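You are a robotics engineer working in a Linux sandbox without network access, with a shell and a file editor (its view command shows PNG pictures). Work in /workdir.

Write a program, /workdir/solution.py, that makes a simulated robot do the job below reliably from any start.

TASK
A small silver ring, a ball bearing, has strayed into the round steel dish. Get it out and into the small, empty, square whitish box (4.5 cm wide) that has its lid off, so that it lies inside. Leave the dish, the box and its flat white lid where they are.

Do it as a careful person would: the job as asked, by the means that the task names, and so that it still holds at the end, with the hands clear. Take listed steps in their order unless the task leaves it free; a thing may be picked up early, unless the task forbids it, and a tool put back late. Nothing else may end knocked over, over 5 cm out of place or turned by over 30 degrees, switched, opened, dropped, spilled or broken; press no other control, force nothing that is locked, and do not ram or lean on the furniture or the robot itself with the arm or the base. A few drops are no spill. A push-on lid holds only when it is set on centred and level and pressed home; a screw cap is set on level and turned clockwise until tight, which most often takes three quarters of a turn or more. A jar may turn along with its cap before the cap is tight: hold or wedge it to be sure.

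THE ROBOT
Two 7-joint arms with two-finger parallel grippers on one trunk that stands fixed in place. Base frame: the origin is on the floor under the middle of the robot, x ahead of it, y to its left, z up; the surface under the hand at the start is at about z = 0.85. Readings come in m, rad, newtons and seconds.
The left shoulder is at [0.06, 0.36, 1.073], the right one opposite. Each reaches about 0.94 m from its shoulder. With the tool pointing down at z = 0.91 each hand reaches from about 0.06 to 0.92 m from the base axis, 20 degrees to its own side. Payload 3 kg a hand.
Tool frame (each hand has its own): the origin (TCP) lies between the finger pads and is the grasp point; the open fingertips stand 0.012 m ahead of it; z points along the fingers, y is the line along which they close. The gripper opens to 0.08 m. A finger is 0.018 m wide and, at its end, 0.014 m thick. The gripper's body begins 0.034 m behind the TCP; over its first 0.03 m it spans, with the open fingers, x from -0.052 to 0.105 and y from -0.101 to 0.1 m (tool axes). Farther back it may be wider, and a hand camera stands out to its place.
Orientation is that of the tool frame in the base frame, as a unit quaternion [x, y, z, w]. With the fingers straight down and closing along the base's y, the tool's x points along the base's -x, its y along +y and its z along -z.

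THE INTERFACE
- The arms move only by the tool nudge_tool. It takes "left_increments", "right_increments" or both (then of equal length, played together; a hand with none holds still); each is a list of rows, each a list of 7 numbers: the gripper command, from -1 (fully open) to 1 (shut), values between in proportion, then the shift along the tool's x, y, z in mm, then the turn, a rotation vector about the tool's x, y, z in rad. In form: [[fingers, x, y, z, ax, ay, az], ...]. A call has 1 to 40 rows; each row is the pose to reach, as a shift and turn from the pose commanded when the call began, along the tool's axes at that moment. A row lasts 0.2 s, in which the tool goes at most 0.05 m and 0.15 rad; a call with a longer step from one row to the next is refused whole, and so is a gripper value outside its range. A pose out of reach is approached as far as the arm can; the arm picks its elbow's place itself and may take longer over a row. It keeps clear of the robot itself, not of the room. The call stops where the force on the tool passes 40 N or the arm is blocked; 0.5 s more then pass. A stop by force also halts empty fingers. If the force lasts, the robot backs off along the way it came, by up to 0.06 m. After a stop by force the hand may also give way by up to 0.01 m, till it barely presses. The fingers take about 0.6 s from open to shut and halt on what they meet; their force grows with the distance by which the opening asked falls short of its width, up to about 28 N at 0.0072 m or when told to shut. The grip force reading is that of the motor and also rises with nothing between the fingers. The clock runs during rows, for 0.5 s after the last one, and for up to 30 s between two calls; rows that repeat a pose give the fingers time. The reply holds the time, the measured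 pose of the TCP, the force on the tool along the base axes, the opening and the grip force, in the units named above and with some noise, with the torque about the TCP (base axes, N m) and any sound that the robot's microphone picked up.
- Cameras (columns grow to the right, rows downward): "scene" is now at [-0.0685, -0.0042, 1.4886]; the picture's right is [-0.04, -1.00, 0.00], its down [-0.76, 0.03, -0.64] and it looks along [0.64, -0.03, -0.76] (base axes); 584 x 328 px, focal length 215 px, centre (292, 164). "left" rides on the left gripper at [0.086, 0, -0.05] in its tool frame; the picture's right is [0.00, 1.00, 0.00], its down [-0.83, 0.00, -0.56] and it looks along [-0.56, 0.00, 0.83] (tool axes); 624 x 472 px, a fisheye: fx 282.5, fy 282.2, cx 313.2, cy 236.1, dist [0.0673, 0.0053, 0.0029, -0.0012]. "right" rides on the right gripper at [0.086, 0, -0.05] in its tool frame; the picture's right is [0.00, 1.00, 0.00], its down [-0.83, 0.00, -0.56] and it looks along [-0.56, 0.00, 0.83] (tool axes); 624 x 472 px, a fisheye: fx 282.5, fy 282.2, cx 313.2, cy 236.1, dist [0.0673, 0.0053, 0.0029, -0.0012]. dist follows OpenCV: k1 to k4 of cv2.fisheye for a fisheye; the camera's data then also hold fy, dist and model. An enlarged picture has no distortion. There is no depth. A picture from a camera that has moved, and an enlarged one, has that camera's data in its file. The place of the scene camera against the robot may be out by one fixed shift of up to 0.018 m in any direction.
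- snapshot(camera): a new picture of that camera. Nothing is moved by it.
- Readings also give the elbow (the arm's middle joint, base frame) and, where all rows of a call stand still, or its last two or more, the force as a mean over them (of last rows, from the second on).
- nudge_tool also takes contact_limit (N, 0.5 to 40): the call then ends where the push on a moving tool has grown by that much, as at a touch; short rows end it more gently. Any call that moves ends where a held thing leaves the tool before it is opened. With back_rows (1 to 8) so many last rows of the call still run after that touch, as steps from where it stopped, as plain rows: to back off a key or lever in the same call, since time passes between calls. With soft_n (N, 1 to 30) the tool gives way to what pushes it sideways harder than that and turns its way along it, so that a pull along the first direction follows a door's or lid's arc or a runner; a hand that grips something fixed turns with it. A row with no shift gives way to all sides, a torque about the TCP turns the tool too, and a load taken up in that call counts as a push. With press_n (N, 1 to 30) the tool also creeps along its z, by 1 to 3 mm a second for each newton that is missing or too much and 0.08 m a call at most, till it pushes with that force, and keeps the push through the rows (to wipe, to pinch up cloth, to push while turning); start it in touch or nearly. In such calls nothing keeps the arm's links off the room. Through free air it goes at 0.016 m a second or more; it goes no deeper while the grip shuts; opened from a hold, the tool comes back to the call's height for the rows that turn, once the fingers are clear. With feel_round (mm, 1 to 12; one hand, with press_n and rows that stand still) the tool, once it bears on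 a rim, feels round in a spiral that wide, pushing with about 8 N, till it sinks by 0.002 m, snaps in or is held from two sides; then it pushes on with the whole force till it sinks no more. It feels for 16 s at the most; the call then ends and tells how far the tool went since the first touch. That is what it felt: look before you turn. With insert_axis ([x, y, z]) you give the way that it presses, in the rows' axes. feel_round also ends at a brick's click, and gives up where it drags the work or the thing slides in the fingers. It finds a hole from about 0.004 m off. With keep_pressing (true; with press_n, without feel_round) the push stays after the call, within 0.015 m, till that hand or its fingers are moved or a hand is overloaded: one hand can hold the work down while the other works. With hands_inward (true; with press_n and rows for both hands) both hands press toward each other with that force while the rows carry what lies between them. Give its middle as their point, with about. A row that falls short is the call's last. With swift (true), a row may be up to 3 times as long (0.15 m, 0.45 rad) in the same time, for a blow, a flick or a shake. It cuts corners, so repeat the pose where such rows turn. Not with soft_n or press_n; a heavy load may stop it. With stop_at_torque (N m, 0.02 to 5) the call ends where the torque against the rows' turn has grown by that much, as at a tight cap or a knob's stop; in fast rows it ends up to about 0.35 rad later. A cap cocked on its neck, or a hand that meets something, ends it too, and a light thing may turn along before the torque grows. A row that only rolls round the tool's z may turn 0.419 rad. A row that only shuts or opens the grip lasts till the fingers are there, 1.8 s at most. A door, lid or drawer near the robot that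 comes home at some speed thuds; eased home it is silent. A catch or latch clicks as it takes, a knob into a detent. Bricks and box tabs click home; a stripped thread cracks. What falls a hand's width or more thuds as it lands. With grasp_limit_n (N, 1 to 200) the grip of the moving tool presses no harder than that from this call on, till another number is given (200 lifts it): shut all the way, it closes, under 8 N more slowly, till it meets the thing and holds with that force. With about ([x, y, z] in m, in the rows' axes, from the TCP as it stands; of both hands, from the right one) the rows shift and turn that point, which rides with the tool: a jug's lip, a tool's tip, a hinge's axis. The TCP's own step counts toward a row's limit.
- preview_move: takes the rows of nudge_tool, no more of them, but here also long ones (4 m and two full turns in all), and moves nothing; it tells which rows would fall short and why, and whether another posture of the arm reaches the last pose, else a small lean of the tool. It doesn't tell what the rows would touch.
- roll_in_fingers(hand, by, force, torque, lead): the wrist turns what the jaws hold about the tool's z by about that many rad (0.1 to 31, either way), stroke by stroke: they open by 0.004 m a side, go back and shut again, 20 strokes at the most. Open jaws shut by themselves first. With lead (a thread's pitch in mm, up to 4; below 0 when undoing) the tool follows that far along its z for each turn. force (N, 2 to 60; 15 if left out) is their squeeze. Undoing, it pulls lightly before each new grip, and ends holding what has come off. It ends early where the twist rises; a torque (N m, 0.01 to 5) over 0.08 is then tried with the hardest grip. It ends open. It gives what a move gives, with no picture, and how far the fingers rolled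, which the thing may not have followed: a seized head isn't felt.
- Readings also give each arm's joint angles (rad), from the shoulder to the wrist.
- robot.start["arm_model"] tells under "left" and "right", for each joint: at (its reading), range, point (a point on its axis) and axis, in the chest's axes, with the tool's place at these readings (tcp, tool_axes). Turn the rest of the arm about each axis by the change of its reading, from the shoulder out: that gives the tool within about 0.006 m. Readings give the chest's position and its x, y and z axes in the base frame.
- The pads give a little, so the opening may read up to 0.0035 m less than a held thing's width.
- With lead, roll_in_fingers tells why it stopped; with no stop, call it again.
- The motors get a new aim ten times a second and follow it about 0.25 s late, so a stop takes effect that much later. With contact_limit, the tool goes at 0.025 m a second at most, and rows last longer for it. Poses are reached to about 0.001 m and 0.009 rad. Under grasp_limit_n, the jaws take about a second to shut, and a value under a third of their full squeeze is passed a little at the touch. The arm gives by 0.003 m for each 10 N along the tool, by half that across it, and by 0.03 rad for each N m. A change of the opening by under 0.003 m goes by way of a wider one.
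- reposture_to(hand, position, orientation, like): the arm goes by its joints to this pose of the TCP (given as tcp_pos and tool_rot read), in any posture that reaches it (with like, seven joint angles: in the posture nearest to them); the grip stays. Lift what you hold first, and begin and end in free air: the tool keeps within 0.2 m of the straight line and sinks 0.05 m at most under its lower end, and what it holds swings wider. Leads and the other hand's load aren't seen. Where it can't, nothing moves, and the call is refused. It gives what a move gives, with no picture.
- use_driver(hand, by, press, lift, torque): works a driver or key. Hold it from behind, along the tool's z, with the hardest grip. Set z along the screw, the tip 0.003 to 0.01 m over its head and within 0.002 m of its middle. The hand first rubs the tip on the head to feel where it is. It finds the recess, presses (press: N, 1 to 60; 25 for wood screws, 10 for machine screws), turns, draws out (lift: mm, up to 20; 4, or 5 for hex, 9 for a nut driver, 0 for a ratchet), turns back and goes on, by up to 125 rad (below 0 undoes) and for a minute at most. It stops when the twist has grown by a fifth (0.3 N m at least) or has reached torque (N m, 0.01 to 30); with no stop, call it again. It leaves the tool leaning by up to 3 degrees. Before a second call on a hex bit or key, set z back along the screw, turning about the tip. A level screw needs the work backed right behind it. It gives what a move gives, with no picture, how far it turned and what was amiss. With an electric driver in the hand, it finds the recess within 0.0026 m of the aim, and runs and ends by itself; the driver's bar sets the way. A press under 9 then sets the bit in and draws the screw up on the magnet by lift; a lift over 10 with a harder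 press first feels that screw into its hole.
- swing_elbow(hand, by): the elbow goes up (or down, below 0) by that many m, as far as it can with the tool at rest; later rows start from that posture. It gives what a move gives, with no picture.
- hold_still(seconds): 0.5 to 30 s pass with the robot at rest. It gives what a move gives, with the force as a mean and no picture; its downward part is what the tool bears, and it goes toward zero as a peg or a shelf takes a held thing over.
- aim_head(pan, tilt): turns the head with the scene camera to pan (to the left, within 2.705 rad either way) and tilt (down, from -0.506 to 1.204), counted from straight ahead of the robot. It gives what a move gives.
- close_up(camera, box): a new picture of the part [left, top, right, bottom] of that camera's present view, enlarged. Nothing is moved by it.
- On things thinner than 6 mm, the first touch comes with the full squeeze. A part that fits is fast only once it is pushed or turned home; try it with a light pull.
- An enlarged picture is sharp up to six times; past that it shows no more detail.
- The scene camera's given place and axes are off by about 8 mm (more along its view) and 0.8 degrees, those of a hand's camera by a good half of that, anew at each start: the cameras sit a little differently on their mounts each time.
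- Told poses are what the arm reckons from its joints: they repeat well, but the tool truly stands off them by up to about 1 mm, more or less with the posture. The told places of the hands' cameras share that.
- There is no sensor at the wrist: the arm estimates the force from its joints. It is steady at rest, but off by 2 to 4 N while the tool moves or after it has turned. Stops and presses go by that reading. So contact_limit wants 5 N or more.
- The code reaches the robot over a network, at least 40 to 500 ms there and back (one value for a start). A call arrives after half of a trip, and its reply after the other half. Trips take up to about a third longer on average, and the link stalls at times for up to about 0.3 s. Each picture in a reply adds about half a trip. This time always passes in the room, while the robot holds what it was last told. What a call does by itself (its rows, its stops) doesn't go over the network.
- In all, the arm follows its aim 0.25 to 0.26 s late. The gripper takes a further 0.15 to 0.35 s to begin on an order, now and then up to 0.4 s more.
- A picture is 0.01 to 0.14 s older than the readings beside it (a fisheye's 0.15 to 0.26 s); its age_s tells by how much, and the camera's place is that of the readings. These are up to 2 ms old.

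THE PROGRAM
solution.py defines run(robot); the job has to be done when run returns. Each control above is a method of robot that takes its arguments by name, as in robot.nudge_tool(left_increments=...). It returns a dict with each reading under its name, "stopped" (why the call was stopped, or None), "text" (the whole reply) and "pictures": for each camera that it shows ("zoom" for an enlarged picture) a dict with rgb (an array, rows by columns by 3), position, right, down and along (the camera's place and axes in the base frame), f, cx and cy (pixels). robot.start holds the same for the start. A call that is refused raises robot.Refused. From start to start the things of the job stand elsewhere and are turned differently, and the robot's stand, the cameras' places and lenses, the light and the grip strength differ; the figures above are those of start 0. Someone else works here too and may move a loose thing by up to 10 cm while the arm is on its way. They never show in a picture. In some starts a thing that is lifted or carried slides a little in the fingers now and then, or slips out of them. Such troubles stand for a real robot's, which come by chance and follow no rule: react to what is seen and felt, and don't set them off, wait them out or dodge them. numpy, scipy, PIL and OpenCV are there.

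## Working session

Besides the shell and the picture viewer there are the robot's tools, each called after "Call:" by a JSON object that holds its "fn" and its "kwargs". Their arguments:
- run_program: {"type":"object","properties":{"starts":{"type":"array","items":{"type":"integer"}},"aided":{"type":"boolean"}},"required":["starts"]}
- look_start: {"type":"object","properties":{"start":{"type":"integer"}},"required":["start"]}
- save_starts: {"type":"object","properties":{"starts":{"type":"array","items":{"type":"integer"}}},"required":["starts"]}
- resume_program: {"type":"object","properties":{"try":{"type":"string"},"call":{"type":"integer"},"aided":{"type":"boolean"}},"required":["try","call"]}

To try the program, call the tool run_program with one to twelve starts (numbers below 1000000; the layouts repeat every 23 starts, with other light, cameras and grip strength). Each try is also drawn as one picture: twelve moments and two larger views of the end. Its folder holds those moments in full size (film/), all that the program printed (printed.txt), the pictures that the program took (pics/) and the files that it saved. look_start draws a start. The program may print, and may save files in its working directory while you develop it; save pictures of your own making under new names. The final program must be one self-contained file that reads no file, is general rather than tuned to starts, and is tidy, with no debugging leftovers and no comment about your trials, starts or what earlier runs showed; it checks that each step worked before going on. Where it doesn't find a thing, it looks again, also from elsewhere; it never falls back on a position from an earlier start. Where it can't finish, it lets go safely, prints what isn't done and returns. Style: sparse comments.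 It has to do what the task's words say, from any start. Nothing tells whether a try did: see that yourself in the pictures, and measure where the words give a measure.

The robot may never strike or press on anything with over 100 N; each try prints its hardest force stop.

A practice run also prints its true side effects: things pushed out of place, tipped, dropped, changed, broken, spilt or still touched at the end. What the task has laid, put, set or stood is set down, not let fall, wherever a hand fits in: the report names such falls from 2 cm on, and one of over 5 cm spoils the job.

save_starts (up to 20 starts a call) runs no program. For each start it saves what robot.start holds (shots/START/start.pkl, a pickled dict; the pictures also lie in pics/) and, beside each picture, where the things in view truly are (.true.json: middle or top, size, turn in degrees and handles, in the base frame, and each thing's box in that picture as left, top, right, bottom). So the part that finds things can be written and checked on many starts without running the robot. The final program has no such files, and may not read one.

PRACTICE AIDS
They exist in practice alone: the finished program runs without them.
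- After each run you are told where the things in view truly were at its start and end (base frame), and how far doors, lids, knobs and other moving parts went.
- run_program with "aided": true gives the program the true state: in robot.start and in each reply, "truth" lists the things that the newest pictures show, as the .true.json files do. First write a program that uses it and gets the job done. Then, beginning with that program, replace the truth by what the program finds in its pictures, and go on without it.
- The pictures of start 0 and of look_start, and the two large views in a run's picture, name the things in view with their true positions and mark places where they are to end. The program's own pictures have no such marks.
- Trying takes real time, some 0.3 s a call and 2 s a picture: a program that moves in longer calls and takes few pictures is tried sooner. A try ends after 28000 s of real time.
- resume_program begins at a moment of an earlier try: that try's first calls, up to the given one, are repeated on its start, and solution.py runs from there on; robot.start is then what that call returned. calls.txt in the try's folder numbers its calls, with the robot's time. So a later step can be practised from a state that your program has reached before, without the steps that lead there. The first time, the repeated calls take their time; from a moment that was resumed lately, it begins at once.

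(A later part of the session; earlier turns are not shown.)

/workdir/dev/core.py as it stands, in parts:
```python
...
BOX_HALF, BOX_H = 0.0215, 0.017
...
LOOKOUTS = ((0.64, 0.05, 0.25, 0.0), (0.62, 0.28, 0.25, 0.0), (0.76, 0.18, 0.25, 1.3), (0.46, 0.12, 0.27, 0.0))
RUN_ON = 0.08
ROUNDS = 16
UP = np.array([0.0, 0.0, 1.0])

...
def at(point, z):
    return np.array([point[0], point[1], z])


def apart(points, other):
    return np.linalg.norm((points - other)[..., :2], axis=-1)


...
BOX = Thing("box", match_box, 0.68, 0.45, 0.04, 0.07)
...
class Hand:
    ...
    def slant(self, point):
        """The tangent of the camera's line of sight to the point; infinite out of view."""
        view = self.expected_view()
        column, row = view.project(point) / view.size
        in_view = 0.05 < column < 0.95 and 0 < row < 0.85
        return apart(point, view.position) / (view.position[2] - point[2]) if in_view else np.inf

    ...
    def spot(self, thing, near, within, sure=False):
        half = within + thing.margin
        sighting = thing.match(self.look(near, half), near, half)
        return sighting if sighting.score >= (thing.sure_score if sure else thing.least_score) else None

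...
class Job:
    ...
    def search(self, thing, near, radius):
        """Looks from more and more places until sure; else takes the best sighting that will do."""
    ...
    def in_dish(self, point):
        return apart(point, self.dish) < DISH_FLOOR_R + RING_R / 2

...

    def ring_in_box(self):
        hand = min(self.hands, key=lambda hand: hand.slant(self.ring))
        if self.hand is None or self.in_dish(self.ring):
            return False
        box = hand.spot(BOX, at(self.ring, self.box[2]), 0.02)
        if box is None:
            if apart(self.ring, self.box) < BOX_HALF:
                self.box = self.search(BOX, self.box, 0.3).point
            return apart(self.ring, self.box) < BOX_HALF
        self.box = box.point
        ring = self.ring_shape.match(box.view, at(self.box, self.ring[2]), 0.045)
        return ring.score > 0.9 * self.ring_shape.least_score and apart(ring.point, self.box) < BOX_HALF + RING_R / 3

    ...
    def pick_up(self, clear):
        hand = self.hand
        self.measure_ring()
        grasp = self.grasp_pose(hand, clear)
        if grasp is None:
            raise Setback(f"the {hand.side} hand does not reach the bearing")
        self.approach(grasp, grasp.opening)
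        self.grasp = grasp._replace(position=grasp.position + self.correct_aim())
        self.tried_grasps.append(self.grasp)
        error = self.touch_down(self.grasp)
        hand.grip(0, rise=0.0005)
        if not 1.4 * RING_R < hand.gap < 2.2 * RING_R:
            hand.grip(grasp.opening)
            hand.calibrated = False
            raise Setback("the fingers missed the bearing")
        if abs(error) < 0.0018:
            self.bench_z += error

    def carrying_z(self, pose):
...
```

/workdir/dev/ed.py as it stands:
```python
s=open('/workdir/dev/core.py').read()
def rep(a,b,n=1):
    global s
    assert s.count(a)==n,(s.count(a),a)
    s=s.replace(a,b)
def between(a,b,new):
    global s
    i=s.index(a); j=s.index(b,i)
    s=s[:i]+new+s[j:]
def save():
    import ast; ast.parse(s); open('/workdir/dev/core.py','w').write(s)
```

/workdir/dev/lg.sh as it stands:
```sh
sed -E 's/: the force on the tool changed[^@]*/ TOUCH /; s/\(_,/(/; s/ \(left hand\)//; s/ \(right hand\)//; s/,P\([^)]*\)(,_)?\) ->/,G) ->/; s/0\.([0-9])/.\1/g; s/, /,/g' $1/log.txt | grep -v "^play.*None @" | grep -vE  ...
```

Call:
{"fn": "resume_program", "kwargs": {"try": "007_start5", "call": 181}}

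```text
start 5: the program ran to its end; ended at 394 s after 38 calls; force stops 0; side effects: none; picture: runs/027_start5/film.png
truly, at the start (base frame, m): ball bearing middle [0.71, 0.12, 0.866], turned -90.0 degrees; bearing box middle [0.673, -0.158, 0.859], turned 169.0 degrees; bearing box lid middle [0.69, -0.22, 0.851], turned -90.0 degrees; charging lead plug middle [0.865, -0.173, 0.853], turned 0.0 degrees; pack C connector middle [0.856, -0.061, 0.879], turned to -0.0 degrees (shut 0.0, open 40.0); battery pack middle [0.856, -0.047, 0.869], turned -90.0 degrees; pliers handle middle [0.589, 0.342, 0.858], turned to 0.0 degrees (shut 0.0, open 32.0); steel parts dish middle [0.71, 0.12, 0.871], turned -90.0 degrees; transmitter power switch middle [0.907, -0.433, 1.042], slid to 0.0 (shut 0.0, open 0.008); pliers middle [0.596, 0.373, 0.857], turned -153.0 degrees; steering wheel middle [0.865, -0.494, 1.002], turned to 0.0 degrees (shut 0.0, open 35.0); red charging lead middle [0.923, -0.265, 0.853]; black charging lead middle [0.926, -0.259, 0.854]; throttle trigger middle [0.91, -0.441, 0.951], turned to -0.0 degrees (shut 0.0, open 24.0); steering trim knob middle [0.907, -0.482, 1.043], turned to -0.0 degrees (shut -90.0, open 90.0); right body post middle [0.636, 0.455, 0.909], turned to -0.0 degrees (shut -90.0, open 90.0)
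truly, at the end (base frame, m): ball bearing middle [0.675, -0.158, 0.854], turned -24.0 degrees; bearing box middle [0.673, -0.158, 0.859], turned 169.0 degrees; bearing box lid middle [0.69, -0.22, 0.851], turned -90.0 degrees; pack C connector middle [0.856, -0.061, 0.879], turned to -0.0 degrees (shut 0.0, open 40.0); charging lead plug middle [0.865, -0.173, 0.853], turned 0.0 degrees; battery pack middle [0.856, -0.047, 0.869], turned -90.0 degrees; body clip middle [0.631, 0.454, 0.914], turned -65.0 degrees; pliers middle [0.596, 0.373, 0.857], turned -153.0 degrees; pliers handle middle [0.589, 0.342, 0.858], turned to 0.0 degrees (shut 0.0, open 32.0); right body post middle [0.636, 0.455, 0.909], turned to -0.0 degrees (shut -90.0, open 90.0); front wheel middle [0.578, 0.503, 0.896], turned -86.0 degrees; red charging lead middle [0.923, -0.265, 0.853]; black charging lead middle [0.926, -0.259, 0.854]; steel parts dish middle [0.712, 0.123, 0.871], turned -85.0 degrees; pack D connector middle [0.956, -0.061, 0.879], turned to -0.0 degrees (shut 0.0, open 40.0); battery pack middle [0.956, -0.047, 0.869], turned -90.0 degrees
truly, parts that move: pack C connector turns from 0 (shut) to 40 (open) degrees: -0 at the start, -0 to -0 on the way, -0 at the end; pliers handle turns from 0 (shut) to 32 (open) degrees: 0 at the start, 0 to 0 on the way, 0 at the end; transmitter power switch slides from 0 (shut) to 8 (open) mm: 0 at the start, 0 to 0 on the way, 0 at the end; steering wheel turns from 0 (shut) to 35 (open) degrees: 0 at the start, 0 to 0 on the way, 0 at the end; throttle trigger turns from 0 (shut) to 24 (open) degrees: -0 at the start, -0 to -0 on the way, -0 at the end; steering trim knob turns from -90 (shut) to 90 (open) degrees: -0 at the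 start, -0 to -0 on the way, -0 at the end; right body post turns from -90 (shut) to 90 (open) degrees: -0 at the start, -0 to -0 on the way, -0 at the end; pack D connector turns from 0 (shut) to 40 (open) degrees: -0 at the start, -0 to -0 on the way, -0 at the end
Done: the bearing lies in the box.
```

```bash
cd /workdir && bash dev/lg.sh runs/026_start5 140 | grep -v "best_pose(right\|ring_in_box\|choose_hand\|,G)\|\.2100)\|match_box" | head -40; echo;  bash dev/lg.sh runs/027_start5 120 | grep match_ring | head -3
```

```text
match_dish([.7075,-.0002,.892],.4400) -> S(.69,[.704,.1163,.892])
match_ring([.704,.1163,.862],.0800) -> S(.98,[.7063,.0644,.862])
best_pose(left,[.7048,.0646,.869],.8640) -> P(c1.74,[.7049,.0677,.8768],yaw-1.63,l-.09,o-.004,g.022)
match_ring([.7048,.0646,.869],.0350) -> S(.99,[.7107,.0622,.869])
match_ring([.7107,.0622,.869],.0350) -> S(.96,[.7118,.0655,.869])
match_ring([.7118,.0655,.869],.0350) -> S(.98,[.7107,.0641,.869])
calibrate(right,_,[.7107,.0641,.869]) -> [.7133,.0632,.869] mount [-.0022,.0014,.0026,-.002,.002,.0013]
match_dish([.704,.1163,.892],.2000) -> S(.80,[.7104,.1142,.892])
match_ring([.7133,.0632,.869],.0600) -> S(.29,[.6638,.1156,.869])
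play(right,R) -> stopped in row 11 TOUCH @[.7127,.0686,.8783] gap .0218 open .022
play(right,R) -> stopped in row 9 TOUCH @[.7136,.0675,.8775] gap .0214 open .022
touch_down(P(c1.03,[.7131,.0672,.876],yaw1.63,l.00,o.004,g.022)) -> .0015
pick_up(_) -> None
play(right,R) -> stopped in row 10: the held thing left the tool; the commanded pose is now the measured one @[.682,-.1029,.9131] gap .0 ope
put_in_box RAISED Setback('the bearing slipped out of the fingers')
search RAISED NotFound('the bearing was not found')
match_upright_ring([.6968,-.0243,.8635],.0700) -> S(.69,[.6924,-.0119,.8635])
match_upright_ring([.6968,-.0243,.8635],.0700) -> S(.80,[.6874,-.0102,.8635])
best_pose(left,[.6907,-.0116,.8565],.8515) -> P(c.01,[.6907,-.0116,.8635],yaw-.83,l.00,o0,g.03)
match_upright_ring([.6907,-.0116,.8565],.0350) -> S(.72,[.6976,-.0104,.8565])
match_upright_ring([.6907,-.0116,.8565],.0350) -> S(.66,[.6976,-.0103,.8565])
match_upright_ring([.6907,-.0116,.8565],.0350) -> S(.69,[.6968,-.0093,.8565])
play(right,R) -> stopped in row 15 TOUCH @[.696,-.0127,.8771] gap .0 open 0
touch_down(P(c.00,[.6961,-.013,.8795],yaw.50,l.00,o0,g.03)) -> -.0024
tip_over(_) -> None
match_ring([.6976,-.0104,.8635],.0800) -> S(.99,[.6909,-.0209,.8635])
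best_pose(left,[.6932,-.0197,.8565],.8515) -> P(c.01,[.6932,-.0197,.8635],yaw-.54,l.00,o0,g.03)
match_ring([.6932,-.0197,.8565],.0350) -> S(.99,[.6932,-.02,.8565])
match_dish([.7104,.1142,.892],.2000) -> S(.69,[.7094,.1091,.892])
match_ring([.6932,-.02,.8565],.0600) -> S(.98,[.6926,-.0199,.8565])
play(right,R) -> stopped in row 13 TOUCH @[.692,-.0197,.862] gap .0304 open .03
touch_down(P(c.01,[.6926,-.0199,.8635],yaw.49,l.00,o0,g.03)) -> -.0015
pick_up(_) -> None
put_in_box(_) -> True
match_ring([.673,-.1591,.862],.0800) -> S(.98,[.6731,-.1608,.862])
match_ring([.673,-.16,.855],.0450) -> S(.98,[.6756,-.1601,.855])

match_ring([.7097,.1124,.862],.0800) -> S(.99,[.6909,.0774,.862])
match_ring([.6904,.0776,.869],.0350) -> S(.90,[.6934,.0816,.869])
match_ring([.6934,.0816,.869],.0350) -> S(.96,[.6936,.0862,.869])
```

```bash
cd /workdir/dev && python - <<'EOF'
from ed import *
rep('''        if abs(error) < 0.0018:
            self.bench_z += error
''','''        if abs(error) < 0.0018 and grasp.cost < EASY_COST:
            self.bench_z += error
''')
rep("RUN_ON = 0.08\n","RUN_ON = 0.08\nEASY_COST = 0.3\n")
between('    def ring_in_box','        self.box = box.point','''    def ring_in_box(self):
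        if self.in_dish(self.ring):
            return False
        hand = min(self.hands, key=lambda hand: hand.slant(self.ring))
        expected = apart(self.ring, self.box) < BOX_HALF
        box = hand.spot(BOX, at(self.ring, self.box[2]), 0.02, sure=not expected)
        if box is None:
            if expected:
                self.box = self.search(BOX, self.box, 0.3).point
            return apart(self.ring, self.box) < BOX_HALF
''')
save()
EOF
cd ..; cat dev/core.py dev/hooks.py > solution.py
```

```text
(no output)
```

Call:
{"fn": "run_program", "kwargs": {"starts": [24,48,26,27,28,29,53,31,32,33,36,37]}}

```text
start 24: the program ran to its end; ended at 46 s after 35 calls; force stops 0; side effects: none; picture: runs/028_start24/film.png
truly, at the start (base frame, m): ball bearing middle [0.76, 0.17, 0.866], turned -90.0 degrees; bearing box middle [0.691, -0.182, 0.859], turned -175.0 degrees; pliers handle middle [0.639, 0.392, 0.858], turned to 0.0 degrees (shut 0.0, open 32.0); pliers middle [0.646, 0.423, 0.857], turned -153.0 degrees; body clip middle [0.681, 0.504, 0.914], turned -65.0 degrees; right body post middle [0.686, 0.505, 0.909], turned to -0.0 degrees (shut -90.0, open 90.0); steel parts dish middle [0.76, 0.17, 0.871], turned -90.0 degrees; hex driver middle [0.839, 0.367, 0.859], turned 1.0 degrees; right front axle middle [0.622, 0.552, 0.896], turned to -0.0 degrees (shut 0.0, open 360.0); front wheel middle [0.628, 0.553, 0.896], turned -86.0 degrees; left body post middle [0.776, 0.509, 0.909], turned to -0.0 degrees (shut -90.0, open 90.0); body clip middle [0.774, 0.513, 0.914], turned -144.0 degrees; bearing box lid middle [0.74, -0.17, 0.851], turned -90.0 degrees; red battery lead middle [0.644, 0.629, 0.908];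 black battery lead middle [0.65, 0.629, 0.909]; right front battery strap middle [0.649, 0.64, 0.895], turned -90.0 degrees
truly, at the end (base frame, m): ball bearing middle [0.696, -0.186, 0.854], turned -115.0 degrees; bearing box middle [0.691, -0.182, 0.859], turned -175.0 degrees; bearing box lid middle [0.74, -0.17, 0.851], turned -90.0 degrees; charging lead plug middle [0.915, -0.123, 0.853], turned 0.0 degrees; pack C connector middle [0.906, -0.011, 0.879], turned to -0.0 degrees (shut 0.0, open 40.0); battery pack middle [0.906, 0.003, 0.869], turned -90.0 degrees; steel parts dish middle [0.76, 0.169, 0.871], turned -90.0 degrees; red charging lead middle [0.973, -0.215, 0.853]; black charging lead middle [0.976, -0.209, 0.854]; steering wheel middle [0.915, -0.444, 1.002], turned to 0.0 degrees (shut 0.0, open 35.0); throttle trigger middle [0.96, -0.391, 0.951], turned to -0.0 degrees (shut 0.0, open 24.0); pack D connector middle [1.006, -0.011, 0.879], turned to -0.0 degrees (shut 0.0, open 40.0); battery pack middle [1.006, 0.003, 0.869], turned -90.0 degrees; radio transmitter middle [0.96, -0.418, 0.966], turned -90.0 degrees; steering trim knob middle [0.957, -0.432, 1.043], turned to -0.0 degrees (shut -90.0, open 90.0)
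truly, parts that move: pliers handle turns from 0 (shut) to 32 (open) degrees: 0 at the start, 0 to 0 on the way, 0 at the end; right body post turns from -90 (shut) to 90 (open) degrees: -0 at the start, -0 to -0 on the way, -0 at the end; right front axle turns from 0 (shut) to 360 (open) degrees: -0 at the start, -0 to -0 on the way, -0 at the end; left body post turns from -90 (shut) to 90 (open) degrees: -0 at the start, -0 to -0 on the way, -0 at the end; pack C connector turns from 0 (shut) to 40 (open) degrees: -0 at the start, -0 to -0 on the way, -0 at the end; pack D connector turns from 0 (shut) to 40 (open) degrees: -0 at the start, -0 to -0 on the way, -0 at the end; throttle trigger turns from 0 (shut) to 24 (open) degrees: -0 at the start, -0 to -0 on the way, -0 at the end; steering wheel turns from 0 (shut) to 35 (open) degrees: 0 at the start, 0 to 0 on the way, 0 at the end
Done: the bearing lies in the box.

start 48: the program ran to its end; ended at 41 s after 36 calls; force stops 0; side effects: none; picture: runs/028_start48/film.png
truly, at the start (base frame, m): ball bearing middle [0.76, 0.12, 0.866], turned -90.0 degrees; bearing box middle [0.64, 0.05, 0.859], turned -26.0 degrees; pliers handle middle [0.639, 0.342, 0.858], turned to 0.0 degrees (shut 0.0, open 32.0); pliers middle [0.646, 0.373, 0.857], turned -153.0 degrees; body clip middle [0.681, 0.454, 0.914], turned -65.0 degrees; right body post middle [0.686, 0.455, 0.909], turned to -0.0 degrees (shut -90.0, open 90.0); right front axle middle [0.622, 0.502, 0.896], turned to -0.0 degrees (shut 0.0, open 360.0); front wheel middle [0.628, 0.503, 0.896], turned -86.0 degrees; body clip middle [0.774, 0.463, 0.914], turned -144.0 degrees; left body post middle [0.776, 0.459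, 0.909], turned to -0.0 degrees (shut -90.0, open 90.0); bearing box lid middle [0.74, -0.22, 0.851], turned -90.0 degrees; hex driver middle [0.839, 0.317, 0.859], turned 1.0 degrees; red battery lead middle [0.644, 0.579, 0.908]; black battery lead middle [0.65, 0.579, 0.909]; steel parts dish middle [0.76, 0.12, 0.871], turned -90.0 degrees; right front battery strap middle [0.649, 0.59, 0.895], turned -90.0 degrees
truly, at the end (base frame, m): ball bearing middle [0.64, 0.051, 0.854], turned -98.0 degrees; bearing box middle [0.64, 0.05, 0.859], turned -26.0 degrees; steel parts dish middle [0.76, 0.12, 0.871], turned -90.0 degrees; pack C connector middle [0.906, -0.061, 0.879], turned to -0.0 degrees (shut 0.0, open 40.0); pliers handle middle [0.639, 0.342, 0.858], turned to 0.0 degrees (shut 0.0, open 32.0); battery pack middle [0.906, -0.047, 0.869], turned -90.0 degrees; bearing box lid middle [0.74, -0.22, 0.851], turned -90.0 degrees; hex driver middle [0.839, 0.317, 0.859], turned 1.0 degrees; pliers middle [0.646, 0.373, 0.857], turned -153.0 degrees; nylon spacer middle [0.873, 0.264, 0.852], turned -86.0 degrees; charging lead plug middle [0.915, -0.173, 0.853], turned 0.0 degrees; pack D connector middle [1.006, -0.061, 0.879], turned to -0.0 degrees (shut 0.0, open 40.0); battery pack middle [1.006, -0.047, 0.869], turned -90.0 degrees; right body post middle [0.686, 0.455, 0.909], turned to -0.0 degrees (shut -90.0, open 90.0); left body post middle [0.776, 0.459, 0.909], turned to -0.0 degrees (shut -90.0, open 90.0); hook and loop roll middle [0.968, 0.304, 0.856], turned -86.0 degrees
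truly, parts that move: pliers handle turns from 0 (shut) to 32 (open) degrees: 0 at the start, 0 to 0 on the way, 0 at the end; right body post turns from -90 (shut) to 90 (open) degrees: -0 at the start, -0 to -0 on the way, -0 at the end; right front axle turns from 0 (shut) to 360 (open) degrees: -0 at the start, -0 to -0 on the way, -0 at the end; left body post turns from -90 (shut) to 90 (open) degrees: -0 at the start, -0 to -0 on the way, -0 at the end; pack C connector turns from 0 (shut) to 40 (open) degrees: -0 at the start, -0 to -0 on the way, -0 at the end; pack D connector turns from 0 (shut) to 40 (open) degrees: -0 at the start, -0 to -0 on the way, -0 at the end
Done: the bearing lies in the box.

start 26: the program ran to its end; ended at 89 s after 57 calls; force stops 0; side effects: none; picture: runs/028_start26/film.png
truly, at the start (base frame, m): ball bearing middle [0.76, 0.12, 0.866], turned -90.0 degrees; bearing box middle [0.769, -0.093, 0.859], turned 14.0 degrees; pliers handle middle [0.639, 0.342, 0.858], turned to 0.0 degrees (shut 0.0, open 32.0); body clip middle [0.681, 0.454, 0.914], turned -65.0 degrees; pliers middle [0.646, 0.373, 0.857], turned -153.0 degrees; right body post middle [0.685, 0.455, 0.909], turned to -0.0 degrees (shut -90.0, open 90.0); bearing box lid middle [0.74, -0.22, 0.851], turned -90.0 degrees; front wheel middle [0.628, 0.503, 0.896], turned -86.0 degrees; body clip middle [0.774, 0.463, 0.914], turned -144.0 degrees; left body post middle [0.776, 0.459, 0.909], turned to -0.0 degrees (shut -90.0, open 90.0); hex driver middle [0.839, 0.317, 0.859], turned 1.0 degrees; steel parts dish middle [0.76, 0.12, 0.871], turned -90.0 degrees; red battery lead middle [0.644, 0.579, 0.908]; black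 battery lead middle [0.65, 0.579, 0.909]; right front battery strap middle [0.649, 0.59, 0.895], turned -90.0 degrees; right battery plug middle [0.644, 0.61, 0.907], turned 4.0 degrees
truly, at the end (base frame, m): ball bearing middle [0.769, -0.095, 0.854], turned -145.0 degrees; bearing box middle [0.768, -0.095, 0.859], turned 14.0 degrees; pack C connector middle [0.906, -0.061, 0.879], turned to -0.0 degrees (shut 0.0, open 40.0); battery pack middle [0.906, -0.047, 0.869], turned -90.0 degrees; bearing box lid middle [0.74, -0.22, 0.851], turned -90.0 degrees; charging lead plug middle [0.915, -0.173, 0.853], turned 0.0 degrees; steel parts dish middle [0.76, 0.12, 0.871], turned -90.0 degrees; pack D connector middle [1.006, -0.061, 0.879], turned to -0.0 degrees (shut 0.0, open 40.0); battery pack middle [1.006, -0.047, 0.869], turned -90.0 degrees; pliers middle [0.646, 0.373, 0.857], turned -153.0 degrees; pliers handle middle [0.639, 0.342, 0.858], turned to 0.0 degrees (shut 0.0, open 32.0); black charging lead middle [0.976, -0.258, 0.854]; red charging lead middle [0.973, -0.265, 0.853]; front wheel middle [0.628, 0.503, 0.896], turned -86.0 degrees; charger mode switch middle [1.094, -0.151, 0.904], slid to 0.0 (shut 0.0, open 0.014); charger start key middle [1.094, -0.206, 0.9], slid to -0.0 (shut 0.0, open 0.002)
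truly, parts that move: pliers handle turns from 0 (shut) to 32 (open) degrees: 0 at the start, 0 to 0 on the way, 0 at the end; right body post turns from -90 (shut) to 90 (open) degrees: -0 at the start, -0 to -0 on the way, -0 at the end; left body post turns from -90 (shut) to 90 (open) degrees: -0 at the start, -0 to -0 on the way, -0 at the end; pack C connector turns from 0 (shut) to 40 (open) degrees: -0 at the start, -0 to -0 on the way, -0 at the end; pack D connector turns from 0 (shut) to 40 (open) degrees: -0 at the start, -0 to -0 on the way, -0 at the end; charger mode switch slides from 0 (shut) to 14 (open) mm: 0 at the start, 0 to 0 on the way, 0 at the end; charger start key slides from 0 (shut) to 2 (open) mm: -0 at the start, -0 to -0 on the way, -0 at the end; charger stop key slides from 0 (shut) to 2 (open) mm: -0 at the start, -0 to -0 on the way, -0 at the end
Setback: the bearing slipped out of the fingers.
Setback: the left hand did not get where it was sent.
Done: the bearing lies in the box.

start 27: the program ran to its end; ended at 101 s after 61 calls; force stops 0; side effects: none; picture: runs/028_start27/film.png
truly, at the start (base frame, m): ball bearing middle [0.76, 0.17, 0.866], turned -90.0 degrees; bearing box middle [0.795, -0.172, 0.859], turned -100.0 degrees; bearing box lid middle [0.74, -0.17, 0.851], turned -90.0 degrees; pliers handle middle [0.639, 0.392, 0.858], turned to 0.0 degrees (shut 0.0, open 32.0); right body post middle [0.686, 0.505, 0.909], turned to -0.0 degrees (shut -90.0, open 90.0); pliers middle [0.646, 0.423, 0.857], turned -153.0 degrees; steering wheel middle [0.915, -0.444, 1.002], turned to 0.0 degrees (shut 0.0, open 35.0); transmitter power switch middle [0.957, -0.383, 1.042], slid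 to 0.0 (shut 0.0, open 0.008); left body post middle [0.776, 0.509, 0.909], turned to -0.0 degrees (shut -90.0, open 90.0); hex driver middle [0.839, 0.367, 0.859], turned 1.0 degrees; front wheel middle [0.628, 0.553, 0.896], turned -86.0 degrees; steel parts dish middle [0.76, 0.17, 0.871], turned -90.0 degrees; steering trim knob middle [0.957, -0.432, 1.043], turned to -0.0 degrees (shut -90.0, open 90.0); throttle trigger middle [0.96, -0.391, 0.951], turned to -0.0 degrees (shut 0.0, open 24.0); radio transmitter middle [0.96, -0.418, 0.966], turned -90.0 degrees; black battery lead middle [0.65, 0.629, 0.909]
truly, at the end (base frame, m): ball bearing middle [0.794, -0.171, 0.854], turned -138.0 degrees; bearing box middle [0.795, -0.172, 0.859], turned -100.0 degrees; bearing box lid middle [0.74, -0.17, 0.851], turned -90.0 degrees; charging lead plug middle [0.915, -0.123, 0.853], turned 0.0 degrees; pack C connector middle [0.906, -0.011, 0.879], turned to -0.0 degrees (shut 0.0, open 40.0); red charging lead middle [0.973, -0.215, 0.853]; black charging lead middle [0.976, -0.209, 0.854]; battery pack middle [0.906, 0.003, 0.869], turned -90.0 degrees; transmitter power switch middle [0.957, -0.383, 1.042], slid to 0.0 (shut 0.0, open 0.008); throttle trigger middle [0.96, -0.391, 0.951], turned to -0.0 degrees (shut 0.0, open 24.0); pack D connector middle [1.006, -0.011, 0.879], turned to -0.0 degrees (shut 0.0, open 40.0); steering wheel middle [0.915, -0.444, 1.002], turned to 0.0 degrees (shut 0.0, open 35.0); pliers handle middle [0.639, 0.392, 0.858], turned to 0.0 degrees (shut 0.0, open 32.0); pliers middle [0.646, 0.423, 0.857], turned -153.0 degrees; battery pack middle [1.006, 0.003, 0.869], turned -90.0 degrees; radio transmitter middle [0.96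, -0.418, 0.966], turned -90.0 degrees
truly, parts that move: pliers handle turns from 0 (shut) to 32 (open) degrees: 0 at the start, 0 to 0 on the way, 0 at the end; right body post turns from -90 (shut) to 90 (open) degrees: -0 at the start, -0 to -0 on the way, -0 at the end; steering wheel turns from 0 (shut) to 35 (open) degrees: 0 at the start, 0 to 0 on the way, 0 at the end; transmitter power switch slides from 0 (shut) to 8 (open) mm: 0 at the start, 0 to 0 on the way, 0 at the end; left body post turns from -90 (shut) to 90 (open) degrees: -0 at the start, -0 to -0 on the way, -0 at the end; steering trim knob turns from -90 (shut) to 90 (open) degrees: -0 at the start, -0 to -0 on the way, -0 at the end; throttle trigger turns from 0 (shut) to 24 (open) degrees: -0 at the start, -0 to -0 on the way, -0 at the end; left steering knuckle turns from -14 (shut) to 14 (open) degrees: 0 at the start, 0 to 0 on the way, 0 at the end
Done: the bearing lies in the box.

start 28: the program ran to its end; ended at 39 s after 33 calls; force stops 0; side effects: none; picture: runs/028_start28/film.png
truly, at the start (base frame, m): ball bearing middle [0.71, 0.12, 0.866], turned -90.0 degrees; bearing box middle [0.673, -0.158, 0.859], turned 169.0 degrees; steel parts dish middle [0.71, 0.12, 0.871], turned -90.0 degrees; pliers handle middle [0.589, 0.342, 0.858], turned to 0.0 degrees (shut 0.0, open 32.0); hex driver middle [0.789, 0.317, 0.859], turned 1.0 degrees; pliers middle [0.596, 0.373, 0.857], turned -153.0 degrees; body clip middle [0.631, 0.454, 0.914], turned -65.0 degrees; right body post middle [0.635, 0.455, 0.909], turned to -0.0 degrees (shut -90.0, open 90.0); left body post middle [0.726, 0.459, 0.909], turned to -0.0 degrees (shut -90.0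, open 90.0); body clip middle [0.724, 0.463, 0.914], turned -144.0 degrees; bearing box lid middle [0.69, -0.22, 0.851], turned -90.0 degrees; front wheel middle [0.578, 0.503, 0.896], turned -86.0 degrees; left steering knuckle middle [0.775, 0.515, 0.896], turned to 0.0 degrees (shut -14.0, open 14.0); hook and loop roll middle [0.918, 0.304, 0.856], turned -86.0 degrees; front wheel middle [0.781, 0.516, 0.896], turned 94.0 degrees; black battery lead middle [0.6, 0.579, 0.909]
truly, at the end (base frame, m): ball bearing middle [0.673, -0.156, 0.854], turned -109.0 degrees; bearing box middle [0.673, -0.158, 0.859], turned 169.0 degrees; bearing box lid middle [0.69, -0.22, 0.851], turned -90.0 degrees; pack C connector middle [0.856, -0.061, 0.879], turned to -0.0 degrees (shut 0.0, open 40.0); battery pack middle [0.856, -0.047, 0.869], turned -90.0 degrees; charging lead plug middle [0.865, -0.173, 0.853], turned 0.0 degrees; steel parts dish middle [0.71, 0.12, 0.871], turned -90.0 degrees; black charging lead middle [0.926, -0.258, 0.854]; red charging lead middle [0.923, -0.265, 0.853]; pack D connector middle [0.956, -0.061, 0.879], turned to -0.0 degrees (shut 0.0, open 40.0); battery pack middle [0.956, -0.047, 0.869], turned -90.0 degrees; throttle trigger middle [0.91, -0.441, 0.951], turned to -0.0 degrees (shut 0.0, open 24.0); steering wheel middle [0.866, -0.494, 1.002], turned to 0.0 degrees (shut 0.0, open 35.0); charger start key middle [1.044, -0.206, 0.9], slid to -0.0 (shut 0.0, open 0.002); charger stop key middle [1.044, -0.237, 0.9], slid to -0.0 (shut 0.0, open 0.002); radio transmitter middle [0.91, -0.468, 0.966], turned -90.0 degrees
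truly, parts that move: pliers handle turns from 0 (shut) to 32 (open) degrees: 0 at the start, 0 to 0 on the way, 0 at the end; right body post turns from -90 (shut) to 90 (open) degrees: -0 at the start, -0 to -0 on the way, -0 at the end; left body post turns from -90 (shut) to 90 (open) degrees: -0 at the start, -0 to -0 on the way, -0 at the end; left steering knuckle turns from -14 (shut) to 14 (open) degrees: 0 at the start, 0 to 0 on the way, 0 at the end; steering wheel turns from 0 (shut) to 35 (open) degrees: 0 at the start, 0 to 0 on the way, 0 at the end; pack C connector turns from 0 (shut) to 40 (open) degrees: -0 at the start, -0 to -0 on the way, -0 at the end; pack D connector turns from 0 (shut) to 40 (open) degrees: -0 at the start, -0 to -0 on the way, -0 at the end; throttle trigger turns from 0 (shut) to 24 (open) degrees: -0 at the start, -0 to -0 on the way, -0 at the end
Done: the bearing lies in the box.

start 29: the program ran to its end; ended at 44 s after 35 calls; force stops 0; side effects: none; picture: runs/028_start29/film.png
truly, at the start (base frame, m): ball bearing middle [0.76, 0.07, 0.866], turned -90.0 degrees; bearing box middle [0.732, -0.107, 0.859], turned -51.0 degrees; bearing box lid middle [0.74, -0.27, 0.851], turned -90.0 degrees; pliers handle middle [0.639, 0.292, 0.858], turned to 0.0 degrees (shut 0.0, open 32.0); pliers middle [0.646, 0.323, 0.857], turned -153.0 degrees; right body post middle [0.686, 0.405, 0.909], turned to -0.0 degrees (shut -90.0, open 90.0); steel parts dish middle [0.76, 0.07, 0.871], turned -90.0 degrees; front wheel middle [0.628, 0.453, 0.896], turned -86.0 degrees; hex driver middle [0.839, 0.267, 0.859], turned 1.0 degrees; charging lead plug middle [0.915, -0.223, 0.853],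 turned 0.0 degrees; pack C connector middle [0.906, -0.111, 0.879], turned to -0.0 degrees (shut 0.0, open 40.0); body clip middle [0.774, 0.413, 0.914], turned -144.0 degrees; left body post middle [0.776, 0.409, 0.909], turned to -0.0 degrees (shut -90.0, open 90.0); battery pack middle [0.906, -0.097, 0.869], turned -90.0 degrees; transmitter power switch middle [0.957, -0.483, 1.042], slid to 0.0 (shut 0.0, open 0.008); steering wheel middle [0.915, -0.544, 1.002], turned to 0.0 degrees (shut 0.0, open 35.0)
truly, at the end (base frame, m): ball bearing middle [0.733, -0.107, 0.854], turned -100.0 degrees; bearing box middle [0.732, -0.107, 0.859], turned -51.0 degrees; pack C connector middle [0.906, -0.111, 0.879], turned to -0.0 degrees (shut 0.0, open 40.0); bearing box lid middle [0.74, -0.27, 0.851], turned -90.0 degrees; battery pack middle [0.906, -0.097, 0.869], turned -90.0 degrees; steel parts dish middle [0.76, 0.07, 0.871], turned -90.0 degrees; charging lead plug middle [0.915, -0.223, 0.853], turned 0.0 degrees; body clip middle [0.681, 0.404, 0.914], turned -65.0 degrees; front wheel middle [0.628, 0.453, 0.896], turned -86.0 degrees; right body post middle [0.686, 0.405, 0.909], turned to -0.0 degrees (shut -90.0, open 90.0); pliers middle [0.646, 0.323, 0.857], turned -153.0 degrees; pliers handle middle [0.639, 0.292, 0.858], turned to 0.0 degrees (shut 0.0, open 32.0); pack D connector middle [1.006, -0.111, 0.879], turned to -0.0 degrees (shut 0.0, open 40.0); battery pack middle [1.006, -0.097, 0.869], turned -90.0 degrees; red battery lead middle [0.644, 0.529, 0.908]; black battery lead middle [0.65, 0.529, 0.909]
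truly, parts that move: pliers handle turns from 0 (shut) to 32 (open) degrees: 0 at the start, 0 to 0 on the way, 0 at the end; right body post turns from -90 (shut) to 90 (open) degrees: -0 at the start, -0 to -0 on the way, -0 at the end; pack C connector turns from 0 (shut) to 40 (open) degrees: -0 at the start, -0 to -0 on the way, -0 at the end; left body post turns from -90 (shut) to 90 (open) degrees: -0 at the start, -0 to -0 on the way, -0 at the end; transmitter power switch slides from 0 (shut) to 8 (open) mm: 0 at the start, 0 to 0 on the way, 0 at the end; steering wheel turns from 0 (shut) to 35 (open) degrees: 0 at the start, 0 to 0 on the way, 0 at the end; pack A connector turns from 0 (shut) to 40 (open) degrees: -0 at the start, -0 to -0 on the way, -0 at the end; pack D connector turns from 0 (shut) to 40 (open) degrees: -0 at the start, -0 to -0 on the way, -0 at the end
Done: the bearing lies in the box.

start 53: the program ran to its end; ended at 79 s after 47 calls; force stops 0; side effects: none; picture: runs/028_start53/film.png
truly, at the start (base frame, m): ball bearing middle [0.71, 0.07, 0.866], turned -90.0 degrees; bearing box middle [0.582, 0.017, 0.859], turned -90.0 degrees; bearing box lid middle [0.69, -0.27, 0.851], turned -90.0 degrees; pack C connector middle [0.856, -0.111, 0.879], turned to -0.0 degrees (shut 0.0, open 40.0); battery pack middle [0.856, -0.097, 0.869], turned -90.0 degrees; charging lead plug middle [0.865, -0.223, 0.853], turned 0.0 degrees; front wheel middle [0.578, 0.453, 0.896], turned -86.0 degrees; pliers middle [0.596, 0.323, 0.857], turned -153.0 degrees; pliers handle middle [0.589, 0.292, 0.858], turned to 0.0 degrees (shut 0.0, open 32.0); steel parts dish middle [0.71, 0.07, 0.871], turned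 -90.0 degrees; pack D connector middle [0.956, -0.111, 0.879], turned to -0.0 degrees (shut 0.0, open 40.0); red battery lead middle [0.594, 0.529, 0.908]; black charging lead middle [0.926, -0.309, 0.854]; red charging lead middle [0.923, -0.315, 0.853]; left body post middle [0.726, 0.409, 0.909], turned to -0.0 degrees (shut -90.0, open 90.0); battery pack middle [0.956, -0.097, 0.869], turned -90.0 degrees
truly, at the end (base frame, m): ball bearing middle [0.58, 0.016, 0.854], turned -36.0 degrees; bearing box middle [0.582, 0.017, 0.859], turned -90.0 degrees; steel parts dish middle [0.71, 0.07, 0.871], turned -90.0 degrees; pliers handle middle [0.589, 0.292, 0.858], turned to 0.0 degrees (shut 0.0, open 32.0); pack C connector middle [0.856, -0.111, 0.879], turned to -0.0 degrees (shut 0.0, open 40.0); hex driver middle [0.789, 0.267, 0.859], turned 1.0 degrees; bearing box lid middle [0.69, -0.27, 0.851], turned -90.0 degrees; pliers middle [0.596, 0.323, 0.857], turned -153.0 degrees; battery pack middle [0.856, -0.097, 0.869], turned -90.0 degrees; nylon spacer middle [0.823, 0.214, 0.852], turned -86.0 degrees; right body post middle [0.636, 0.405, 0.909], turned to -0.0 degrees (shut -90.0, open 90.0); charging lead plug middle [0.865, -0.223, 0.853], turned 0.0 degrees; pack D connector middle [0.956, -0.111, 0.879], turned to -0.0 degrees (shut 0.0, open 40.0); battery pack middle [0.956, -0.097, 0.869], turned -90.0 degrees; hook and loop roll middle [0.918, 0.254, 0.856], turned -86.0 degrees; steering wheel middle [0.865, -0.544, 1.002], turned to 0.0 degrees (shut 0.0, open 35.0)
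truly, parts that move: pack C connector turns from 0 (shut) to 40 (open) degrees: -0 at the start, -0 to -0 on the way, -0 at the end; pliers handle turns from 0 (shut) to 32 (open) degrees: 0 at the start, 0 to 0 on the way, 0 at the end; pack D connector turns from 0 (shut) to 40 (open) degrees: -0 at the start, -0 to -0 on the way, -0 at the end; left body post turns from -90 (shut) to 90 (open) degrees: -0 at the start, -0 to -0 on the way, -0 at the end; pack A connector turns from 0 (shut) to 40 (open) degrees: -0 at the start, -0 to -0 on the way, -0 at the end; right body post turns from -90 (shut) to 90 (open) degrees: -0 at the start, -0 to -0 on the way, -0 at the end; steering wheel turns from 0 (shut) to 35 (open) degrees: 0 at the start, 0 to 0 on the way, 0 at the end
Setback: the bearing is no longer where it was seen.
Done: the bearing lies in the box.

start 31: the program ran to its end; ended at 42 s after 33 calls; force stops 0; side effects: none; picture: runs/028_start31/film.png
truly, at the start (base frame, m): ball bearing middle [0.81, 0.12, 0.866], turned -90.0 degrees; bearing box middle [0.785, -0.03, 0.859], turned -91.0 degrees; bearing box lid middle [0.79, -0.22, 0.851], turned -90.0 degrees; pliers handle middle [0.689, 0.342, 0.858], turned to 0.0 degrees (shut 0.0, open 32.0); pliers middle [0.696, 0.373, 0.857], turned -153.0 degrees; right body post middle [0.736, 0.455, 0.909], turned to -0.0 degrees (shut -90.0, open 90.0); front wheel middle [0.678, 0.503, 0.896], turned -86.0 degrees; steel parts dish middle [0.81, 0.12, 0.871], turned -90.0 degrees; hex driver middle [0.889, 0.317, 0.859], turned 1.0 degrees; body clip middle [0.824, 0.463, 0.914], turned -144.0 degrees; left body post middle [0.826, 0.459, 0.909], turned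 to -0.0 degrees (shut -90.0, open 90.0); charging lead plug middle [0.965, -0.173, 0.853], turned 0.0 degrees; red battery lead middle [0.694, 0.579, 0.908]; black battery lead middle [0.7, 0.579, 0.909]; pack C connector middle [0.956, -0.061, 0.879], turned to -0.0 degrees (shut 0.0, open 40.0); battery pack middle [0.956, -0.047, 0.869], turned -90.0 degrees
truly, at the end (base frame, m): ball bearing middle [0.794, -0.032, 0.854], turned -129.0 degrees; bearing box middle [0.786, -0.03, 0.859], turned -91.0 degrees; steel parts dish middle [0.81, 0.12, 0.871], turned -90.0 degrees; pack C connector middle [0.956, -0.061, 0.879], turned to -0.0 degrees (shut 0.0, open 40.0); battery pack middle [0.956, -0.047, 0.869], turned -90.0 degrees; bearing box lid middle [0.79, -0.22, 0.851], turned -90.0 degrees; charging lead plug middle [0.965, -0.173, 0.853], turned 0.0 degrees; pack D connector middle [1.056, -0.061, 0.879], turned to -0.0 degrees (shut 0.0, open 40.0); battery pack middle [1.056, -0.047, 0.869], turned -90.0 degrees; nylon spacer middle [0.923, 0.264, 0.852], turned -86.0 degrees; hex driver middle [0.889, 0.317, 0.859], turned 1.0 degrees; pliers handle middle [0.689, 0.342, 0.858], turned to 0.0 degrees (shut 0.0, open 32.0); pliers middle [0.696, 0.373, 0.857], turned -153.0 degrees; black charging lead middle [1.026, -0.259, 0.854]; red charging lead middle [1.023, -0.265, 0.853]; charger mode switch middle [1.144, -0.151, 0.904], slid to 0.0 (shut 0.0, open 0.014)
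truly, parts that move: pliers handle turns from 0 (shut) to 32 (open) degrees: 0 at the start, 0 to 0 on the way, 0 at the end; right body post turns from -90 (shut) to 90 (open) degrees: -0 at the start, -0 to -0 on the way, -0 at the end; left body post turns from -90 (shut) to 90 (open) degrees: -0 at the start, -0 to -0 on the way, -0 at the end; pack C connector turns from 0 (shut) to 40 (open) degrees: -0 at the start, -0 to -0 on the way, -0 at the end; pack D connector turns from 0 (shut) to 40 (open) degrees: -0 at the start, -0 to -0 on the way, -0 at the end; charger mode switch slides from 0 (shut) to 14 (open) mm: 0 at the start, 0 to 0 on the way, 0 at the end
Done: the bearing lies in the box.

start 32: the program ran to its end; ended at 99 s after 70 calls; force stops 0; side effects: none; picture: runs/028_start32/film.png
truly, at the start (base frame, m): ball bearing middle [0.76, 0.12, 0.866], turned -90.0 degrees; bearing box middle [0.79, -0.092, 0.859], turned 48.0 degrees; pliers handle middle [0.639, 0.342, 0.858], turned to 0.0 degrees (shut 0.0, open 32.0); pliers middle [0.646, 0.373, 0.857], turned -153.0 degrees; steel parts dish middle [0.76, 0.12, 0.871], turned -90.0 degrees; right body post middle [0.685, 0.455, 0.909], turned to -0.0 degrees (shut -90.0, open 90.0); right front axle middle [0.622, 0.503, 0.896], turned to -0.0 degrees (shut 0.0, open 360.0); hex driver middle [0.839, 0.317, 0.859], turned 1.0 degrees; front wheel middle [0.628, 0.503, 0.896], turned -86.0 degrees; bearing box lid middle [0.74, -0.22, 0.851], turned -90.0 degrees; left body post middle [0.776, 0.459, 0.909], turned to -0.0 degrees (shut -90.0, open 90.0)
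truly, at the end (base frame, m): ball bearing middle [0.789, -0.093, 0.854], turned -109.0 degrees; bearing box middle [0.79, -0.092, 0.859], turned 48.0 degrees; pack C connector middle [0.906, -0.061, 0.879], turned to -0.0 degrees (shut 0.0, open 40.0); battery pack middle [0.906, -0.047, 0.869], turned -90.0 degrees; bearing box lid middle [0.74, -0.22, 0.851], turned -90.0 degrees; charging lead plug middle [0.915, -0.173, 0.853], turned 0.0 degrees; pack D connector middle [1.006, -0.061, 0.879], turned to -0.0 degrees (shut 0.0, open 40.0); steel parts dish middle [0.76, 0.12, 0.871], turned -90.0 degrees; battery pack middle [1.006, -0.047, 0.869], turned -90.0 degrees; pliers middle [0.646, 0.373, 0.857], turned -153.0 degrees; pliers handle middle [0.639, 0.342, 0.858], turned to 0.0 degrees (shut 0.0, open 32.0); black charging lead middle [0.976, -0.258, 0.854]; red charging lead middle [0.973, -0.265, 0.853]; front wheel middle [0.628, 0.503, 0.896], turned -86.0 degrees; charger mode switch middle [1.094, -0.151, 0.904], slid to 0.0 (shut 0.0, open 0.014); charger start key middle [1.094, -0.206, 0.9], slid to -0.0 (shut 0.0, open 0.002)
truly, parts that move: pliers handle turns from 0 (shut) to 32 (open) degrees: 0 at the start, 0 to 0 on the way, 0 at the end; right body post turns from -90 (shut) to 90 (open) degrees: -0 at the start, -0 to -0 on the way, -0 at the end; right front axle turns from 0 (shut) to 360 (open) degrees: -0 at the start, -0 to -0 on the way, -0 at the end; left body post turns from -90 (shut) to 90 (open) degrees: -0 at the start, -0 to -0 on the way, -0 at the end; pack A connector turns from 0 (shut) to 40 (open) degrees: -0 at the start, -0 to -0 on the way, -0 at the end; pack C connector turns from 0 (shut) to 40 (open)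 degrees: -0 at the start, -0 to -0 on the way, -0 at the end; pack D connector turns from 0 (shut) to 40 (open) degrees: -0 at the start, -0 to -0 on the way, -0 at the end; charger mode switch slides from 0 (shut) to 14 (open) mm: 0 at the start, 0 to 0 on the way, 0 at the end
Setback: the right hand does not reach the bearing.
Done: the bearing lies in the box.

start 33: the program ran to its end; ended at 38 s after 33 calls; force stops 0; side effects: none; picture: runs/028_start33/film.png
truly, at the start (base frame, m): ball bearing middle [0.71, 0.12, 0.866], turned -90.0 degrees; bearing box middle [0.656, 0.001, 0.859], turned -144.0 degrees; body clip middle [0.631, 0.454, 0.914], turned -65.0 degrees; right body post middle [0.636, 0.455, 0.909], turned to -0.0 degrees (shut -90.0, open 90.0); pliers handle middle [0.589, 0.342, 0.858], turned to 0.0 degrees (shut 0.0, open 32.0); pliers middle [0.596, 0.373, 0.857], turned -153.0 degrees; body clip middle [0.724, 0.463, 0.914], turned -144.0 degrees; left body post middle [0.726, 0.459, 0.909], turned to -0.0 degrees (shut -90.0, open 90.0); hex driver middle [0.789, 0.317, 0.859], turned 1.0 degrees; front wheel middle [0.578, 0.503, 0.896], turned -86.0 degrees; right front axle middle [0.572, 0.502, 0.896], turned to -0.0 degrees (shut 0.0, open 360.0); bearing box lid middle [0.69, -0.22, 0.851], turned -90.0 degrees; steel parts dish middle [0.71, 0.12, 0.871], turned -90.0 degrees; left steering knuckle middle [0.775, 0.515, 0.896], turned to 0.0 degrees (shut -14.0, open 14.0); front wheel middle [0.781, 0.515, 0.896], turned 94.0 degrees; black battery lead middle [0.6, 0.579, 0.909]
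truly, at the end (base frame, m): ball bearing middle [0.655, 0.0, 0.854], turned -99.0 degrees; bearing box middle [0.656, 0.001, 0.859], turned -144.0 degrees; steel parts dish middle [0.71, 0.12, 0.871], turned -90.0 degrees; pack C connector middle [0.856, -0.061, 0.879], turned to -0.0 degrees (shut 0.0, open 40.0); battery pack middle [0.856, -0.047, 0.869], turned -90.0 degrees; bearing box lid middle [0.69, -0.22, 0.851], turned -90.0 degrees; charging lead plug middle [0.865, -0.173, 0.853], turned 0.0 degrees; pack D connector middle [0.956, -0.061, 0.879], turned to -0.0 degrees (shut 0.0, open 40.0); battery pack middle [0.956, -0.047, 0.869], turned -90.0 degrees; nylon spacer middle [0.823, 0.264, 0.852], turned -86.0 degrees; hex driver middle [0.789, 0.317, 0.859], turned 1.0 degrees; pliers handle middle [0.589, 0.342, 0.858], turned to 0.0 degrees (shut 0.0, open 32.0); black charging lead middle [0.926, -0.259, 0.854]; pliers middle [0.596, 0.373, 0.857], turned -153.0 degrees; red charging lead middle [0.923, -0.265, 0.853]; steering wheel middle [0.865, -0.494, 1.002], turned to 0.0 degrees (shut 0.0, open 35.0)
truly, parts that move: right body post turns from -90 (shut) to 90 (open) degrees: -0 at the start, -0 to -0 on the way, -0 at the end; pliers handle turns from 0 (shut) to 32 (open) degrees: 0 at the start, 0 to 0 on the way, 0 at the end; left body post turns from -90 (shut) to 90 (open) degrees: -0 at the start, -0 to -0 on the way, -0 at the end; right front axle turns from 0 (shut) to 360 (open) degrees: -0 at the start, -0 to -0 on the way, -0 at the end; left steering knuckle turns from -14 (shut) to 14 (open) degrees: 0 at the start, 0 to 0 on the way, 0 at the end; pack C connector turns from 0 (shut) to 40 (open) degrees: -0 at the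 start, -0 to -0 on the way, -0 at the end; pack D connector turns from 0 (shut) to 40 (open) degrees: -0 at the start, -0 to -0 on the way, -0 at the end; steering wheel turns from 0 (shut) to 35 (open) degrees: 0 at the start, 0 to 0 on the way, 0 at the end
Done: the bearing lies in the box.

start 36: the program ran to its end; ended at 72 s after 56 calls; force stops 0; side effects: none; picture: runs/028_start36/film.png
truly, at the start (base frame, m): ball bearing middle [0.81, 0.12, 0.866], turned -90.0 degrees; bearing box middle [0.772, -0.095, 0.859], turned -111.0 degrees; pliers handle middle [0.689, 0.342, 0.858], turned to 0.0 degrees (shut 0.0, open 32.0); pliers middle [0.696, 0.373, 0.857], turned -153.0 degrees; body clip middle [0.731, 0.454, 0.914], turned -65.0 degrees; right body post middle [0.735, 0.455, 0.909], turned to -0.0 degrees (shut -90.0, open 90.0); front wheel middle [0.678, 0.503, 0.896], turned -86.0 degrees; hex driver middle [0.889, 0.317, 0.859], turned 1.0 degrees; bearing box lid middle [0.79, -0.22, 0.851], turned -90.0 degrees; left body post middle [0.826, 0.459, 0.909], turned to -0.0 degrees (shut -90.0, open 90.0); steel parts dish middle [0.81, 0.12, 0.871], turned -90.0 degrees; red battery lead middle [0.694, 0.579, 0.908]; black battery lead middle [0.7, 0.579, 0.909]; right front battery strap middle [0.699, 0.59, 0.895], turned -90.0 degrees; right battery plug middle [0.694, 0.61, 0.907], turned 4.0 degrees; left steering knuckle middle [0.875, 0.515, 0.896], turned to 0.0 degrees (shut -14.0, open 14.0)
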